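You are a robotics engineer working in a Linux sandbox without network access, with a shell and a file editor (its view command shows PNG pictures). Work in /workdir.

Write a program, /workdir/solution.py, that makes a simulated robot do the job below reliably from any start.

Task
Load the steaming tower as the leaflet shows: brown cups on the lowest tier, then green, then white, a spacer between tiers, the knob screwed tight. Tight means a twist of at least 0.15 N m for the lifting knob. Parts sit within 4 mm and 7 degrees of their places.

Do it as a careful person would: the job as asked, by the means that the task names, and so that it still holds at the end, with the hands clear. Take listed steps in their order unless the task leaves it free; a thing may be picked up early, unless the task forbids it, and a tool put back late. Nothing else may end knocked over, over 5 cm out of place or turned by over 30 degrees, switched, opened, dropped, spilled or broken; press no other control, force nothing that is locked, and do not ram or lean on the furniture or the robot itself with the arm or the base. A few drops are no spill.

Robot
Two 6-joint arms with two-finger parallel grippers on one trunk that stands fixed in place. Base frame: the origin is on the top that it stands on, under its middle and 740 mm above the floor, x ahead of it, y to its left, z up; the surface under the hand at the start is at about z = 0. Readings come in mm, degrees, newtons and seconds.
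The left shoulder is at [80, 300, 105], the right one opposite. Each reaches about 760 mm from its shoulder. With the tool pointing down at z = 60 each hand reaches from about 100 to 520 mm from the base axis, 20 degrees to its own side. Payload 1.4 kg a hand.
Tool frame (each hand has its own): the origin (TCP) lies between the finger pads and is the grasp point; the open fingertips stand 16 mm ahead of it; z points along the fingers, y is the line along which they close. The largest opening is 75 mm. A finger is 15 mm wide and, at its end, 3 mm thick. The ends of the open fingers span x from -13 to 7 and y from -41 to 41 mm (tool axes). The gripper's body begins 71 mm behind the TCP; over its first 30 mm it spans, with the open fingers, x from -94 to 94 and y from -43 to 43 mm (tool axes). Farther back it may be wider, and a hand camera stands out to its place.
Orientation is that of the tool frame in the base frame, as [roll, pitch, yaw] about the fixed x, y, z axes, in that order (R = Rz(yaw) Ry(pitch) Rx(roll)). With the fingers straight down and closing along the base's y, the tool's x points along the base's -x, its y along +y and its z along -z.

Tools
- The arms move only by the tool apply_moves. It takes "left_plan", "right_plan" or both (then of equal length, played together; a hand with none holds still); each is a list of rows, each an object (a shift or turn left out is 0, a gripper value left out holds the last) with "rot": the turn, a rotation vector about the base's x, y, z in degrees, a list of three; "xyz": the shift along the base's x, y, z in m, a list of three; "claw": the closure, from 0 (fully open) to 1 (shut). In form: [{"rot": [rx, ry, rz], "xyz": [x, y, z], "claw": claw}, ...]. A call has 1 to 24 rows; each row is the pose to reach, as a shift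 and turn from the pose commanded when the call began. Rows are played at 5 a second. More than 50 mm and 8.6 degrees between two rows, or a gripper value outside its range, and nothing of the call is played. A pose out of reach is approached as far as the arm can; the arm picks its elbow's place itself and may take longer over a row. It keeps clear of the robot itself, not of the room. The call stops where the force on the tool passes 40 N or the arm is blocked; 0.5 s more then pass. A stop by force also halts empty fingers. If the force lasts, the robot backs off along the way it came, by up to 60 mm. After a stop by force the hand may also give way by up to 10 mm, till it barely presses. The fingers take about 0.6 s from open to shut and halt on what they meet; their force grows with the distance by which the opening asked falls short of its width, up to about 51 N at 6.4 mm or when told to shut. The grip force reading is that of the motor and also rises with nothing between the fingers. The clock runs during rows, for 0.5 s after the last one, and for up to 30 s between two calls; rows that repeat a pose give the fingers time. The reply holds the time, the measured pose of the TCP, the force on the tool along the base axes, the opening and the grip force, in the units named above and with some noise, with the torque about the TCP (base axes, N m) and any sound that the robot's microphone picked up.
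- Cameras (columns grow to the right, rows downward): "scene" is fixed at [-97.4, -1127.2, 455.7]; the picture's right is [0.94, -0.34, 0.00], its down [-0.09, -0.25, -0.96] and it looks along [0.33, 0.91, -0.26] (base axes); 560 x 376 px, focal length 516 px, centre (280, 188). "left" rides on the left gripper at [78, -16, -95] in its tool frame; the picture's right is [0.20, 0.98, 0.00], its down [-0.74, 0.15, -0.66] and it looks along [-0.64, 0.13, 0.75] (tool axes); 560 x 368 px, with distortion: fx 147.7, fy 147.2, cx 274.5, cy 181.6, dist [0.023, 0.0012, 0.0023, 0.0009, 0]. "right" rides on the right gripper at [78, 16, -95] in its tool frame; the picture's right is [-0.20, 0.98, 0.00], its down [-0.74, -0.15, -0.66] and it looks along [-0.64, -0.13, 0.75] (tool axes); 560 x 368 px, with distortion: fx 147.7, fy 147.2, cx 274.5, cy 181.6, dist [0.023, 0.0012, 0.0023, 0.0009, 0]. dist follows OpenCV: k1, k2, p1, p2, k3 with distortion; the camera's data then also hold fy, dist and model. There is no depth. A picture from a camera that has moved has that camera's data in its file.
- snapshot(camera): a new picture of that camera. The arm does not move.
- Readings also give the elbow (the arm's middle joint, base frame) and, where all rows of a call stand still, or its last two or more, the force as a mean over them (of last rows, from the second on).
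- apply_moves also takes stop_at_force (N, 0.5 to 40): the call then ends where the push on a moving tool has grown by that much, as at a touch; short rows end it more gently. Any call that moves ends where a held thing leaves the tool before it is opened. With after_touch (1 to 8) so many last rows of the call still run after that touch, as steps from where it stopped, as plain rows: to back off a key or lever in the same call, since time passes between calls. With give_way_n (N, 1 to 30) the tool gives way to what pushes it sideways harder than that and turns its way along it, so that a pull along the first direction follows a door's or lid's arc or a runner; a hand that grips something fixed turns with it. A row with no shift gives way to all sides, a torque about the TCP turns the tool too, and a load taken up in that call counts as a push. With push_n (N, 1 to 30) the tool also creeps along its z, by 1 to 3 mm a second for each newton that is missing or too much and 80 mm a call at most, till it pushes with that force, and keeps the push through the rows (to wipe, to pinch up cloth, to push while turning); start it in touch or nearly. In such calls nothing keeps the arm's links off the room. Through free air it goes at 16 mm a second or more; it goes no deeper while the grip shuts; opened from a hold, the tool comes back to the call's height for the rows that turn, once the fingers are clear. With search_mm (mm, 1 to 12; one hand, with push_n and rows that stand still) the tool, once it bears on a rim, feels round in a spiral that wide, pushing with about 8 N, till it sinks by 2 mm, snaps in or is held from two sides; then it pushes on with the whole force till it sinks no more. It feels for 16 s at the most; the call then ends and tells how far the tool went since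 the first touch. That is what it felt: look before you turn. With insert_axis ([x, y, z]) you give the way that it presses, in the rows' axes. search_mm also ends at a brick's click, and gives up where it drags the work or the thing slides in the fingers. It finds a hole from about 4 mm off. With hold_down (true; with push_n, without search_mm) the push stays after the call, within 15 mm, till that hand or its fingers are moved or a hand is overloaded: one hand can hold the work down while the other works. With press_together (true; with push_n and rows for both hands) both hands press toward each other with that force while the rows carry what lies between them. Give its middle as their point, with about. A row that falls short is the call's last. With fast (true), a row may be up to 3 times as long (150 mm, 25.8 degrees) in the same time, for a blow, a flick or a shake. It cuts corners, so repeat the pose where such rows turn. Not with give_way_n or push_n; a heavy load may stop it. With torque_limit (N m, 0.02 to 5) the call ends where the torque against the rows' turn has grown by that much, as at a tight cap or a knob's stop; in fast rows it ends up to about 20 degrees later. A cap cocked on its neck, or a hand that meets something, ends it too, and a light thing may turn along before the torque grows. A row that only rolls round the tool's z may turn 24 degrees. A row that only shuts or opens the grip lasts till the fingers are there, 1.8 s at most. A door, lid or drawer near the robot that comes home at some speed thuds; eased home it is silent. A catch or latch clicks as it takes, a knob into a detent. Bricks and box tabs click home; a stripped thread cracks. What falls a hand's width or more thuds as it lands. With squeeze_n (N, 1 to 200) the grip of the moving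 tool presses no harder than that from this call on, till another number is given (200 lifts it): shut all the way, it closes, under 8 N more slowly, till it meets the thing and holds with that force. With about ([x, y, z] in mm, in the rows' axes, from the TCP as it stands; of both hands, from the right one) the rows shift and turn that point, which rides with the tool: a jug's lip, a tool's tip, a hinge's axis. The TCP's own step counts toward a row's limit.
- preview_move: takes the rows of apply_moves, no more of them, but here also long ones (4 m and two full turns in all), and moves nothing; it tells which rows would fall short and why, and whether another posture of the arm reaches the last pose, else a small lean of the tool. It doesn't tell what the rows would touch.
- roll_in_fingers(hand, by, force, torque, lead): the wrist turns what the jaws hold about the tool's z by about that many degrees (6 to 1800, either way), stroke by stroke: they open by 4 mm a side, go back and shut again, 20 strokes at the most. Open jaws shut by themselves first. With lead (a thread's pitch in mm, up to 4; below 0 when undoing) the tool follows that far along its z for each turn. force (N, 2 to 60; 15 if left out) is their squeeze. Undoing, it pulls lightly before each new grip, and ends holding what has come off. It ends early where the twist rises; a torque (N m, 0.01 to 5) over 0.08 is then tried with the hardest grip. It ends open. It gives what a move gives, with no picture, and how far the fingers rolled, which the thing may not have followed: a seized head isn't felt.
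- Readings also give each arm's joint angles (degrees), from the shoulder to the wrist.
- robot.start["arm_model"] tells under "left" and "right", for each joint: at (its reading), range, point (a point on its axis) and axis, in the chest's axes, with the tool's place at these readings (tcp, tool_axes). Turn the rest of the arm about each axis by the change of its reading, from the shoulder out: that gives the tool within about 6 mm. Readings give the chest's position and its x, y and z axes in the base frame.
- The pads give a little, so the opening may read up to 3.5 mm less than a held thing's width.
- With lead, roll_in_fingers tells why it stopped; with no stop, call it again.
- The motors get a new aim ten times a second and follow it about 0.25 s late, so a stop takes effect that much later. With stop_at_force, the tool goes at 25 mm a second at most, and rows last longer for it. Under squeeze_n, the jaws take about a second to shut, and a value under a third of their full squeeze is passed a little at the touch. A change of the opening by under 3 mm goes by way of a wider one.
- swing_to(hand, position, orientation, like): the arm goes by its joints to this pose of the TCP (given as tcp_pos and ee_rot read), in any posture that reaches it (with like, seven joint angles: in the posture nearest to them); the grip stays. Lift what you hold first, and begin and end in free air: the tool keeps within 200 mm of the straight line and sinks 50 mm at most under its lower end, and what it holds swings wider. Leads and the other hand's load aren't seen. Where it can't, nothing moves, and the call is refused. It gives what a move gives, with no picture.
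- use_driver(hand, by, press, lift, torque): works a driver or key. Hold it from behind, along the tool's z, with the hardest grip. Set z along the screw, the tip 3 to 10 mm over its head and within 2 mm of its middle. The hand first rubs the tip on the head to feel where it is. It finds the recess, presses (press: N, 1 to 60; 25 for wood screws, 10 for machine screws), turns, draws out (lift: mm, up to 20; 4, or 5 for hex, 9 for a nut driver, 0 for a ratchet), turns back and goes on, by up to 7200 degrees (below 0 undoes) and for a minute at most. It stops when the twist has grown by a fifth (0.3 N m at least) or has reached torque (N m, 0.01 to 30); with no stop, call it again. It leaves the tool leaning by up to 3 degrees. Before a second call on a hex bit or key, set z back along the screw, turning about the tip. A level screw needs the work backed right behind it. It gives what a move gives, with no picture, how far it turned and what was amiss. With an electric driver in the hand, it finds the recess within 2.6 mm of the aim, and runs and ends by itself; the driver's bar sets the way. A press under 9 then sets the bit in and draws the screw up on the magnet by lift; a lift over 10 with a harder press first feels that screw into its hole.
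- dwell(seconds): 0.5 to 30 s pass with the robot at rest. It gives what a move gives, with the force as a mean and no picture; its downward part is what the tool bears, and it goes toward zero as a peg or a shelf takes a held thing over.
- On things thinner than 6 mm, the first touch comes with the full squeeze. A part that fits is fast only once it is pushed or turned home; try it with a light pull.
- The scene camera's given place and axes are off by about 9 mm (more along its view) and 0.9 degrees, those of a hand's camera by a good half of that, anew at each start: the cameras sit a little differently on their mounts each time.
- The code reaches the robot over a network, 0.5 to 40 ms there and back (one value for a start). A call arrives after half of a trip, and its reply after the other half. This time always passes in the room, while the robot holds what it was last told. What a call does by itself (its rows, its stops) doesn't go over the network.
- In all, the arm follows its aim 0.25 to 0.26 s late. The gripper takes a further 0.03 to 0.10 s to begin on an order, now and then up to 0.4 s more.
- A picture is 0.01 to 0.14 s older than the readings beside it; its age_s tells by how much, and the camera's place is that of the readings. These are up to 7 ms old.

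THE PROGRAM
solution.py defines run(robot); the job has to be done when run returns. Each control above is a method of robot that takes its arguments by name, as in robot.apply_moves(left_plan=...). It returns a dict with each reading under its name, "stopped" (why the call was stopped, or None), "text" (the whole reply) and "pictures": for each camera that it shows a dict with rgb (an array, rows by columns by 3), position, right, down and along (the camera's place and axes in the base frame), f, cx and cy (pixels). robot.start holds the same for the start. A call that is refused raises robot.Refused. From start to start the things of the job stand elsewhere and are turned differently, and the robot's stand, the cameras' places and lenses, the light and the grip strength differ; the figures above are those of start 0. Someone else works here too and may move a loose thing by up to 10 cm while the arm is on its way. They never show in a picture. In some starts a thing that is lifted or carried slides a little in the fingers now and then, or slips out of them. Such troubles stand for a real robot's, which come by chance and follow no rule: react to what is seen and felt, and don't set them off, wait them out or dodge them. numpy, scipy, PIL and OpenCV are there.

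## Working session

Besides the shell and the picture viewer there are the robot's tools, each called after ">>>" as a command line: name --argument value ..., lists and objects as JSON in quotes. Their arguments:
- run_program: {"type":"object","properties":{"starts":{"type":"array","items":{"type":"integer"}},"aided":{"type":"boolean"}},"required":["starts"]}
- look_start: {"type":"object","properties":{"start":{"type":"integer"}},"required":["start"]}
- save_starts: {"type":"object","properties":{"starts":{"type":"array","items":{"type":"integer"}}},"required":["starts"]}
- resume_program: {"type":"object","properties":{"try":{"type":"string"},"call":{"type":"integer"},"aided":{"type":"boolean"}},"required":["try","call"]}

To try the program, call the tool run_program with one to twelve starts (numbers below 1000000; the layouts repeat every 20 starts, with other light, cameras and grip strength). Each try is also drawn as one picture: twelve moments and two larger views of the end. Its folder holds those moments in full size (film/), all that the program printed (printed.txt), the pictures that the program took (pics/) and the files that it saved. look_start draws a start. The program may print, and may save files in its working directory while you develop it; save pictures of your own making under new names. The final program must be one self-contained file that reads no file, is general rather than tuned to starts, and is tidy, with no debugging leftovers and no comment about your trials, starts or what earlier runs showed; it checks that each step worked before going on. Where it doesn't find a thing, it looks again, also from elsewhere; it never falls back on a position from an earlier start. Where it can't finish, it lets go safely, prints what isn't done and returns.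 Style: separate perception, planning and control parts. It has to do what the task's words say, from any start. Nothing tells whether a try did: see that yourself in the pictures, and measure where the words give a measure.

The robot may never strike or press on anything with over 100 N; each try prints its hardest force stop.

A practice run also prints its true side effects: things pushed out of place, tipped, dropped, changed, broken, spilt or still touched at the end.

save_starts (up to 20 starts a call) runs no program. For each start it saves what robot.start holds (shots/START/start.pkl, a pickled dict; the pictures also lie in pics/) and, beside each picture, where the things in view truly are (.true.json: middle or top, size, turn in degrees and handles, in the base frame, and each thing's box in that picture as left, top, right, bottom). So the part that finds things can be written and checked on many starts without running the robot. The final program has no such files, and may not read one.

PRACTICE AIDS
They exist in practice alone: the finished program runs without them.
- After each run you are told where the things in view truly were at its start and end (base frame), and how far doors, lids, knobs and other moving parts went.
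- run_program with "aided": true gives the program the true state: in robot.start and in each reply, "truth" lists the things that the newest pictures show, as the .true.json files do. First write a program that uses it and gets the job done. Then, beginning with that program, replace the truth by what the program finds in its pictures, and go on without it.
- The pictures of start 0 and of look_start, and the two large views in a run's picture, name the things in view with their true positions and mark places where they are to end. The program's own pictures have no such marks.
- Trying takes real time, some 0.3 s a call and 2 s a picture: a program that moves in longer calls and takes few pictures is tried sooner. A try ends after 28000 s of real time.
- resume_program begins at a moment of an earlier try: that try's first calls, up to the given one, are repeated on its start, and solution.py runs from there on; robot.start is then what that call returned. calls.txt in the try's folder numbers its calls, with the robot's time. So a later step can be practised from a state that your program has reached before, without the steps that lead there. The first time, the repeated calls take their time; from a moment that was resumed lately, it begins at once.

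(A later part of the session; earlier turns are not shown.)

View /workdir/dev/ends_032.png

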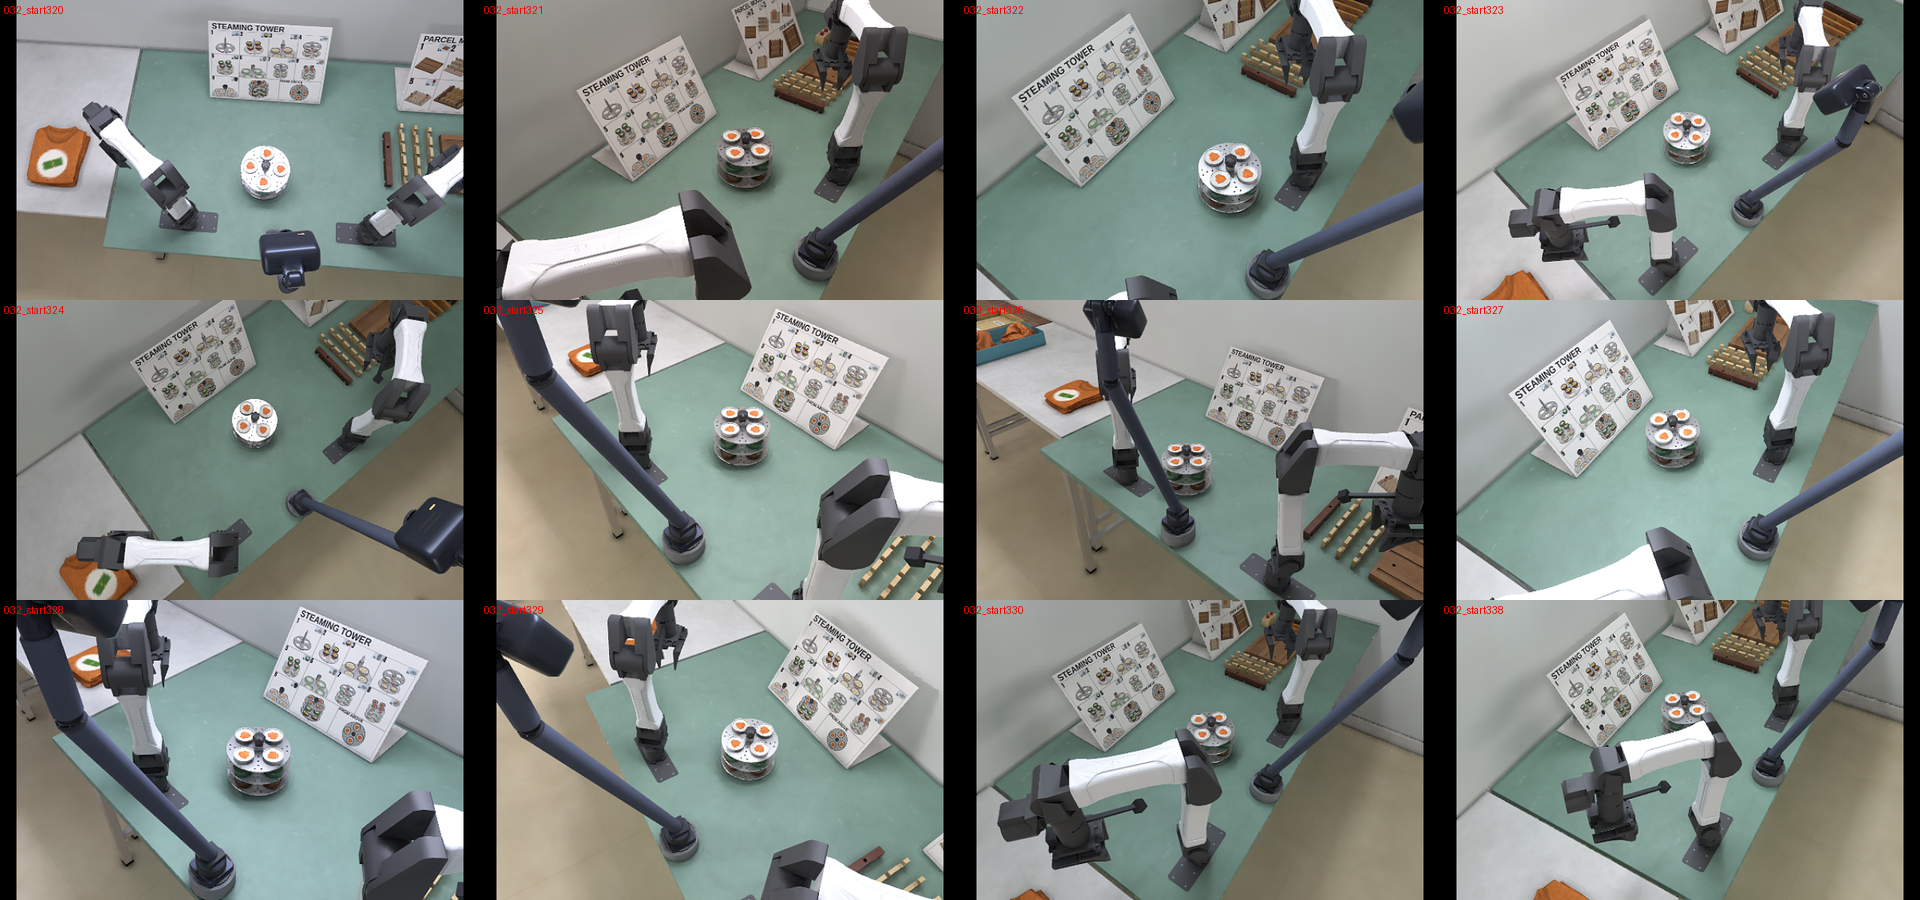

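```bash
cd /workdir/src; cat 50_control.py; sed -n 296,330p 60_job.py
```

```text
# ======================================================================================
# Control
# ======================================================================================

MISS_WEIGHTS = np.array([1, 1, 0.4, 0.5 / DEG, 0.5 / DEG, 0.6 / DEG])


class Arm:
    """Moves one arm along joint paths, leading each joint by what friction and load hold it back."""

    STIFFNESS = np.repeat([80.0, 10.0], 3)      # N m per radian of lead
    FRICTION = np.repeat([0.54, 0.09], 3)       # N m, without load
    JERK = np.array([0.06, 0.09, 0.12, 0.1, 0.1, 0.1]) * DEG
    FULL_OPENING, ROWS, ROW_SHIFT, ROW_TURN = 75.0, 24, 48.0, 8.4 * DEG

    def __init__(self, robot, hand):
        self.robot, self.hand = robot, hand
        self.read(robot.start)
        self.aim = self.joints.copy()
        self.bias, self.drag = np.zeros(6), np.zeros(6)
        self.model = ArmModel(hand, self.joints)
        self.load = None        # the held part, with its pose in the tool frame
        self.source = None      # where that part was taken
        self.shut = False

    def read(self, reply):
        pose = shift(*reply[f"{self.hand}_tcp_pos"])
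        pose[:3, :3] = Rotation.from_euler("xyz", reply[f"{self.hand}_ee_rot"], degrees=True).as_matrix()
        self.joints = backward(self.hand, pose)
        self.opening = reply[f"{self.hand}_width"]
        self.reply = reply

    @property
    def tool(self):
        return self.model.tool(self.joints, self.joints - self.aim)

    def holding_at(self, pose):
        """The tool pose that has the held part at a pose."""
        return pose @ inverse(self.load.pose)

    def swing(self, aim):
        """Goes to joint angles through free air, which also makes the commanded pose known."""
        pose = forward(self.hand, aim)
        angles = Rotation.from_matrix(pose[:3, :3]).as_euler("xyz", degrees=True)
        self.read(self.robot.swing_to(hand=self.hand, position=pose[:3, 3].tolist(), orientation=angles.tolist()))
        self.aim = np.array(self.joints if self.reply["stopped"] else aim)

    def play(self, aims, opening=None, **options):
        """Commands a row for each set of joint angles; tells whether the robot took them as they were."""
        start, poses = forward(self.hand, self.aim), forward(self.hand, np.array(aims))
        spins = Rotation.from_matrix(poses[:, :3, :3] @ start[:3, :3].T).as_rotvec(degrees=True)
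        rows = [{"xyz": ((pose - start)[:3, 3] / 1000).tolist(), "rot": spin.tolist()}
                for pose, spin in zip(poses, spins)]
        if opening is not None:
            rows = [{**row, "claw": float(np.clip(1 - opening / self.FULL_OPENING, 0, 1))} for row in rows]
        self.read(self.robot.apply_moves(**{f"{self.hand}_plan": rows}, **options))
        way_back, self.aim = [*aims[::-1], self.aim], np.array(aims[-1])
        stopped, short = self.reply["stopped"], "out of reach" in self.reply["text"]
        if not (stopped or short) and self.strides([self.aim, self.joints])[0] > 1:
            stopped = "the hand is held back"
        if stopped or short:
            self.retake(way_back)
        if self.load and (self.opening < 0.7 * GRIPS[self.load.kind].width or "left the tool" in (stopped or "")):
            kind, self.load = self.load.kind, None
            raise Hitch(f"the {kind} has left the fingers")
        if stopped:
            raise Hitch(stopped)
        return not short

    def retake(self, way_back=()):
        """Makes the commanded pose known again after the robot has changed it."""
        for aim in (self.joints + self.band(self.joints)[0], *way_back):
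            with contextlib.suppress(self.robot.Refused):
                if norm((chain(aim) - chain(self.joints))[:3, 3]) < 50:
                    return self.swing(aim)
        self.aim = self.joints.copy()

    def band(self, joints):
        """Middle and half width of the leads at which the joints stay at rest."""
        heights = chain(joints[..., None, :] + 1e-3 * np.eye(7, 6, -1))[..., 2, 3]
        burden = (WEIGHT[self.load.kind] if self.load else 0) * (heights[..., :1] - heights[..., 1:])
        friction = self.FRICTION + 0.14 * abs(gravity_torques(joints) + burden)
        return self.bias - burden / self.STIFFNESS, self.drag + friction / self.STIFFNESS

    def leads(self, joints):
        """How far the command must be ahead of each step of a path; idle joints are eased off."""
        middle, half = self.band(self.joints)
        ways = [np.clip((self.aim - self.joints - middle) / half, -0.35, 0.35)]
        for step in np.diff(joints, axis=0, prepend=[self.joints]):
            ways.append(np.clip(ways[-1] + step / (0.04 * DEG), -1, 1))
        middle, half = self.band(joints)
        return middle + np.array(ways[1:]) * half, ways[-1]

    def follow(self, path, pace=1.0, free=True):
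        """Moves along a joint path, easing in and out, and comes to rest.

        What a move through free air leaves undone corrects the later leads."""
        path = np.vstack([self.joints, path])
        if np.isnan(path).any():
            raise Hitch("a pose is out of reach")
        along = np.r_[0, np.cumsum(self.strides(path) + 1e-9)]
        for count in range(int(1.3 * along[-1] / pace) + 1, self.ROWS - 1):
            speed = np.minimum(np.minimum(np.arange(count) + 1, np.arange(count)[::-1] + 0.4), 3)
            stops = along[-1] * np.cumsum(speed) / speed.sum()
            joints = np.array([np.interp(stops, along, angles) for angles in path.T]).T
            leads, ways = self.leads(joints)
            aims = np.clip(joints + leads, JOINT_LOW, JOINT_HIGH)
            if self.strides([self.aim, *aims]).max() < 1:
                free &= self.play([*aims, aims[-1], aims[-1]])
                undone = np.clip(joints[-1] - self.joints, -DEG, DEG) * (free & (abs(ways) == 1))
                self.bias = np.clip(self.bias + 0.2 * undone, -0.6 * DEG, 0.6 * DEG)
                self.drag = np.clip(self.drag + 0.1 * undone * ways, -0.25 * DEG, 0.6 * DEG)
                return
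        if along[-1] < 1:       # the path is short, but the last command lies too far from it
            self.play([(self.aim + self.joints) / 2, self.joints])
        middle = np.array([np.interp(along[-1] / 2, along, angles) for angles in path.T])
        self.follow([*path[1:][along[1:] < along[-1] / 2], middle], pace, free)
        self.follow(path[along > along[-1] / 2], pace, free)

    def strides(self, path):
        """The steps of a joint path, in rows of the greatest length."""
        poses = forward(self.hand, np.array(path))
        steps = gap(poses[:-1], poses[1:])
        return np.maximum(norm(steps[:, :3]) / self.ROW_SHIFT, norm(steps[:, 3:]) / self.ROW_TURN)

    def miss(self, pose, tool=None):
        """The shift of the held part's foot (or the TCP) and the turn by which the tool is off a pose."""
        tool = self.tool if tool is None else tool
        point = self.load.pose @ [0, 0, -FACE[self.load.kind], 1] if self.load else np.eye(4)[3]
        spin = Rotation.from_matrix((tool @ inverse(pose))[..., :3, :3]).as_rotvec()
        return np.concatenate([((tool - pose) @ point)[..., :3], spin], axis=-1)

    def posture(self, pose, lean):
        """Joint angles for a tool pose. Joints move in jerks, so as few as possible are stirred."""
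        joints = reach(self.model, pose[None], lean)[0]
        if np.isnan(joints).any():
            raise Hitch("a pose is out of reach")
        misses = self.miss(pose, self.model.tool(joints + 1e-4 * np.eye(7, 6, -1))) * MISS_WEIGHTS
        effect, rest = (misses[1:] - misses[0]).T / 1e-4, np.r_[misses[0, :3], 0, 0, 0]
        here, options = self.joints + self.model.play(self.joints - self.aim), []
        for stirred in map(np.array, itertools.product((False, True), repeat=6)):
            step = np.where(stirred, 0, here - joints)
            step[stirred] = np.linalg.lstsq(effect[:, stirred], -rest - effect @ step, rcond=None)[0]
            cost = ((rest + effect @ step) ** 2).sum() + ((effect * self.JERK * stirred) ** 2).sum()
            goal = joints + step - self.model.play(np.sign(here - joints - step))
            options.append((cost, np.where(stirred, goal, self.joints)))
        return min(options, key=lambda option: option[0])[1]

    def glide(self, pose, pace=0.25, lean=3 * DEG, free=True):
        """Moves straight to a tool pose."""
        step = gap(self.tool, pose)
        shares = np.linspace(0, 1, int(norm(step[:3]) / 12) + 2)[1:]
        path = reach(self.model, np.array([self.tool @ twist(share * step) for share in shares]), 40 * DEG)
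        self.follow([*path[:-1], self.posture(pose, lean)], pace, free)

    def settle(self, pose, within, tries=4, lean=3 * DEG):
        """Glides to a pose and corrects until the miss is small."""
        for _ in range(tries):
            if norm((self.miss(pose) * MISS_WEIGHTS)[[0, 1, 2, 5]]) > within:
                self.glide(pose, lean=lean)
        if norm(self.miss(pose)[:3]) > 8:
            raise Hitch("the hand does not get to its place")

    def nod(self, by, free=True):
        """Raises or lowers the tool by the shoulder alone, which keeps all other joints exactly in place."""
        self.follow([nodded(self.joints, by)], 0.2, free)

    def feel_down(self):
        """Presses down lightly and feels round until the held part sinks."""
        self.read(self.robot.apply_moves(**{f"{self.hand}_plan": [{}] * 2}, push_n=6, search_mm=4,
                                         insert_axis=[0, 0, -1]))
        self.retake()

    def wind(self, tools, twists):
        """Turns the tool through poses, a little at a time, adding the twist that each step takes to
        a list. Ends, and tells so, when that has grown to a tight screw's and stays there."""
        path = reach(self.model, tools, 3 * DEG)

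        def is_tight(stretch):
            self.follow(stretch, free=False)
            twists.append((self.reply[f"{self.hand}_torque"][2] + (self.STIFFNESS * (self.aim - self.joints))[5]) / 2)
            grown = np.array(twists[-3:]) - np.median(twists)
            return grown[-1] > 1.5 * TIGHT or grown.min() > TIGHT

        return any(is_tight(path[k:k + 3]) and is_tight(path[k + 3:k + 4]) for k in range(1, len(path) - 3, 3))

    def rise(self, by):
        """Lifts the tool by so much, or as far as it can go."""
        poses, lean = np.linspace(raised(self.tool, by), self.tool, 20), most_lean(self.load)
        self.glide(poses[np.isfinite(reach(self.model, poses, lean)).all(1).argmax()], pace=0.3, lean=lean)

    def open(self, opening):
        """Opens the jaws gently, or sets their width."""
        self.load, self.shut = None, False
        if abs(opening - self.opening) > 3:
            self.play([self.aim] * 2, opening)

    def let_go(self):
        if self.shut:
            self.open(max(self.opening, GRIPS["spacer"].width) + RELEASE + 1)

    def hold(self, kind, pose):
        """Notes that the shut jaws hold a part, which they have centred."""
        self.load, self.source = Part(kind, inverse(self.tool) @ pose), pose[:3, 3]
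        self.load.pose[1, 3] = 0

    def close(self, squeeze):
        self.shut = True
        self.play([self.aim] * 3, 0.0, squeeze_n=squeeze)

    def shoot(self):
        picture = self.robot.snapshot(camera=self.hand)["pictures"][self.hand]
        return Shot(self.hand, picture["rgb"], self.joints, self.joints - self.aim, self.opening)

            if arm.miss(goal)[2] > -sink:
                arm.feel_down()
            self.check_load(arm)
            miss = arm.miss(self.over(arm, seat, contact))
            if miss[2] < -sink and norm(miss[:2]) < 7:
                return
            arm.rise(entry - contact - miss[2])
            self.world.tower.track(self.check_load(arm))
        raise Hitch(f"the {arm.load.kind} does not go on")

    def lower(self, arm, seat):
        """Takes the held part down to its seat, or as near as the hand can go."""
        kind = arm.load.kind
        lowest = release_height(kind, seat, arm.load.pose)
        for _ in range(3):
            if kind in CUPS:
                arm.settle(self.over(arm, seat, 20), 1.5, tries=3, lean=10 * DEG)
                arm.settle(self.over(arm, seat, 8), 1.0, tries=3, lean=6 * DEG)
            arm.glide(self.over(arm, seat, lowest), free=False)
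            self.check_load(arm)
            miss = arm.miss(self.over(arm, seat, lowest))
            if max(norm(miss[:2]), miss[2] - SLIDE * (kind == "spacer")) < (4 if kind in CUPS else 8):
                return
        raise Hitch(f"the {kind} does not reach its seat")

    def place(self, arm, seats):
        """Puts the held part on the tower."""
        tower, kind = self.world.tower, arm.load.kind
        seat = self.bring(arm, seats)
        if kind not in CUPS:
            self.thread(arm, seat)
        if kind == "knob":
            hold, arm.load = arm.load.pose, None
            tower.stack.append(Part(kind, seat))
            self.stroke(arm, hold)
```

```bash
cd /workdir/runs/032_start323; cat printed.txt; awk '$2>560 && $2<720' calls.txt | tr '\n' ';' | cut -c1-4500; echo; ls pics/*.png | sed 's/pics\///' | tr '\n' ' '; cat ../../dev/mont.py
```

```text
Step 2: the brown cup has left the fingers.
Step 2: the fingers missed the fallen brown cup.
Step 10: the hand does not get to its place.
The tower is loaded and its knob is tight.
361 564.0 s apply_moves;362 568.1 s apply_moves;363 569.3 s apply_moves;364 569.3 s snapshot;365 570.4 s apply_moves;366 571.1 s swing_to;367 571.9 s apply_moves;368 572.6 s swing_to;369 573.4 s apply_moves;370 574.1 s swing_to;371 574.9 s apply_moves;372 575.6 s swing_to;373 576.4 s apply_moves;374 577.1 s swing_to;375 577.9 s apply_moves;376 578.6 s swing_to;377 580.2 s apply_moves;378 580.2 s snapshot;379 585.3 s apply_moves;380 585.4 s snapshot;381 587.1 s apply_moves;382 588.4 s apply_moves;383 588.5 s snapshot;384 590.8 s apply_moves;385 590.8 s snapshot;386 592.8 s apply_moves;387 592.8 s snapshot;388 597.3 s apply_moves;389 597.4 s snapshot;390 599.3 s apply_moves;391 599.3 s snapshot;392 600.9 s apply_moves;393 602.3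 s apply_moves;394 603.5 s apply_moves;395 603.5 s snapshot;396 604.7 s apply_moves;397 606.2 s apply_moves;398 606.3 s snapshot;399 611.4 s apply_moves;400 615.1 s apply_moves;401 617.8 s apply_moves;402 617.8 s snapshot;403 620.1 s apply_moves;404 621.8 s apply_moves;405 623.5 s apply_moves;406 625.4 s apply_moves;407 627.1 s apply_moves;408 627.1 s snapshot;409 628.3 s apply_moves;410 630.2 s apply_moves;411 630.2 s snapshot;412 632.2 s apply_moves;413 632.2 s snapshot;414 635.3 s apply_moves;415 635.3 s snapshot;416 637.1 s apply_moves;417 637.1 s snapshot;418 638.7 s apply_moves;419 640.6 s apply_moves;420 640.7 s snapshot;421 642.4 s apply_moves;422 642.5 s snapshot;423 643.4 s apply_moves;424 645.2 s apply_moves;425 645.2 s snapshot;426 651.2 s apply_moves;427 652.0 s swing_to;428 656.4 s apply_moves;429 657.5 s apply_moves;430 657.5 s snapshot;431 659.3 s apply_moves;432 660.5 s apply_moves;433 661.8 s apply_moves;434 662.9 s apply_moves;435 663.0 s snapshot;436 664.5 s apply_moves;437 664.5 s snapshot;438 666.5 s apply_moves;439 666.6 s snapshot;440 670.8 s apply_moves;441 670.9 s snapshot;442 674.1 s apply_moves;443 674.2 s snapshot;444 675.7 s apply_moves;445 676.8 s apply_moves;446 678.8 s apply_moves;447 680.1 s apply_moves;448 697.2 s apply_moves;449 698.0 s swing_to;450 698.0 s snapshot;451 699.4 s apply_moves;452 699.5 s snapshot;453 700.6 s apply_moves;454 702.0 s apply_moves;455 702.0 s snapshot;456 709.2 s apply_moves;457 710.0 s swing_to;458 713.0 s apply_moves;459 714.3 s apply_moves;460 714.4 s snapshot;461 716.0 s apply_moves;462 717.3 s apply_moves;463 718.5 s apply_moves;464 718.5 s snapshot;465 719.7 s apply_moves;

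000_left.png 000_right.png 000_scene.png 004_left.png 006_left.png 008_left.png 011_left.png 013_left.png 016_left.png 018_left.png 020_left.png 023_left.png 025_left.png 027_left.png 030_left.png 032_left.png 035_left.png 039_right.png 041_right.png 043_right.png 046_right.png 048_right.png 051_right.png 053_right.png 055_right.png 058_right.png 060_right.png 062_right.png 065_right.png 067_right.png 070_right.png 074_right.png 078_right.png 082_right.png 084_right.png 087_right.png 089_right.png 093_right.png 097_right.png 101_right.png 104_right.png 106_right.png 109_right.png 114_right.png 117_right.png 119_right.png 121_right.png 125_right.png 127_right.png 130_right.png 132_right.png 134_right.png 145_right.png 147_right.png 149_right.png 152_right.png 155_right.png 159_right.png 161_right.png 173_right.png 179_right.png 181_right.png 184_right.png 186_right.png 189_right.png 191_right.png 195_right.png 197_right.png 199_right.png 201_right.png 203_right.png 209_right.png 212_right.png 216_right.png 220_right.png 222_right.png 224_right.png 226_right.png 228_right.png 232_right.png 236_right.png 239_right.png 243_right.png 245_right.png 247_right.png 250_right.png 252_right.png 257_right.png 260_right.png 263_right.png 266_right.png 270_right.png 273_right.png 275_right.png 277_right.png 279_right.png 286_right.png 288_right.png 291_right.png 296_left.png 301_left.png 303_left.png 305_left.png 307_left.png 309_left.png 315_left.png 317_left.png 321_left.png 327_right.png 331_right.png 334_right.png 336_right.png 338_right.png 340_right.png 345_right.png 348_right.png 353_right.png 357_right.png 360_right.png 362_right.png 365_right.png 367_right.png 373_right.png 376_right.png 380_right.png 384_right.png 386_right.png 388_right.png 392_right.png 394_right.png 398_right.png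 401_right.png 405_right.png 420_right.png 422_right.png 425_right.png 427_right.png 429_right.png 431_right.png 433_right.png 437_right.png 440_right.png 445_right.png 451_right.png 454_right.png 456_right.png 458_right.png 460_right.png 463_right.png 465_right.png 469_right.png 474_left.png 479_left.png 481_left.png 483_left.png 485_left.png 487_left.png 495_left.png 497_left.png 500_left.png 505_right.png 510_right.png 513_right.png 515_right.png 517_right.png 519_right.png 521_right.png 525_right.png 528_right.png 531_right.png 535_right.png 540_right.png 542_right.png 544_right.png 546_right.png 550_right.png 553_right.png 556_right.png 559_right.png 561_right.png 563_right.png 565_right.png 567_right.png 574_right.png 577_right.png 580_right.png 582_right.png 587_right.png 589_right.png 591_right.png 593_right.png 595_right.png 603_right.png 606_right.png 612_left.png 614_left.png 620_left.png 622_left.png 624_left.png 626_left.png 628_left.png 631_left.png 638_left.png 654_left.png 666_left.png 679_left.png 693_left.png 705_left.png 719_left.png 732_left.png 745_left.png 761_left.png 774_left.png 788_left.png 803_left.png 820_left.png 832_left.png 846_left.png 860_left.png 872_left.png 884_left.png 886_left.png 888_left.png import sys,cv2,numpy as np
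# usage: mont.py out cols scale files...
out,cols,sc=sys.argv[1],int(sys.argv[2]),float(sys.argv[3])
ims=[]
for f in sys.argv[4:]:
    crop=None
    if ':' in f: f,c=f.split(':'); crop=[int(a) for a in c.split(',')]
    im=cv2.imread(f)
    if crop: im=im[crop[1]:crop[3],crop[0]:crop[2]]
    im=cv2.resize(im,None,fx=sc,fy=sc,interpolation=cv2.INTER_CUBIC if sc>1 else cv2.INTER_AREA)
    cv2.putText(im,'/'.join(f.split('/')[-3:]).replace('pics/','').replace('.png','')[-34:],(3,14),0,0.45,(0,255,255),1)
    ims.append(im)
h=max(i.shape[0] for i in ims);w=max(i.shape[1] for i in ims)
rows=(len(ims)+cols-1)//cols
M=np.zeros((rows*h,cols*w,3),np.uint8)
for k,i in enumerate(ims): M[k//cols*h:k//cols*h+i.shape[0],k%cols*w:k%cols*w+i.shape[1]]=i
cv2.imwrite(out,M)
```

```bash
cd /workdir/runs/032_start323/pics; python /workdir/dev/mont.py /workdir/dev/m323.png 3 0.9 401_right.png 405_right.png 420_right.png 422_right.png 431_right.png 437_right.png 638_left.png 872_left.png 888_left.png
```

```text
(no output)
```

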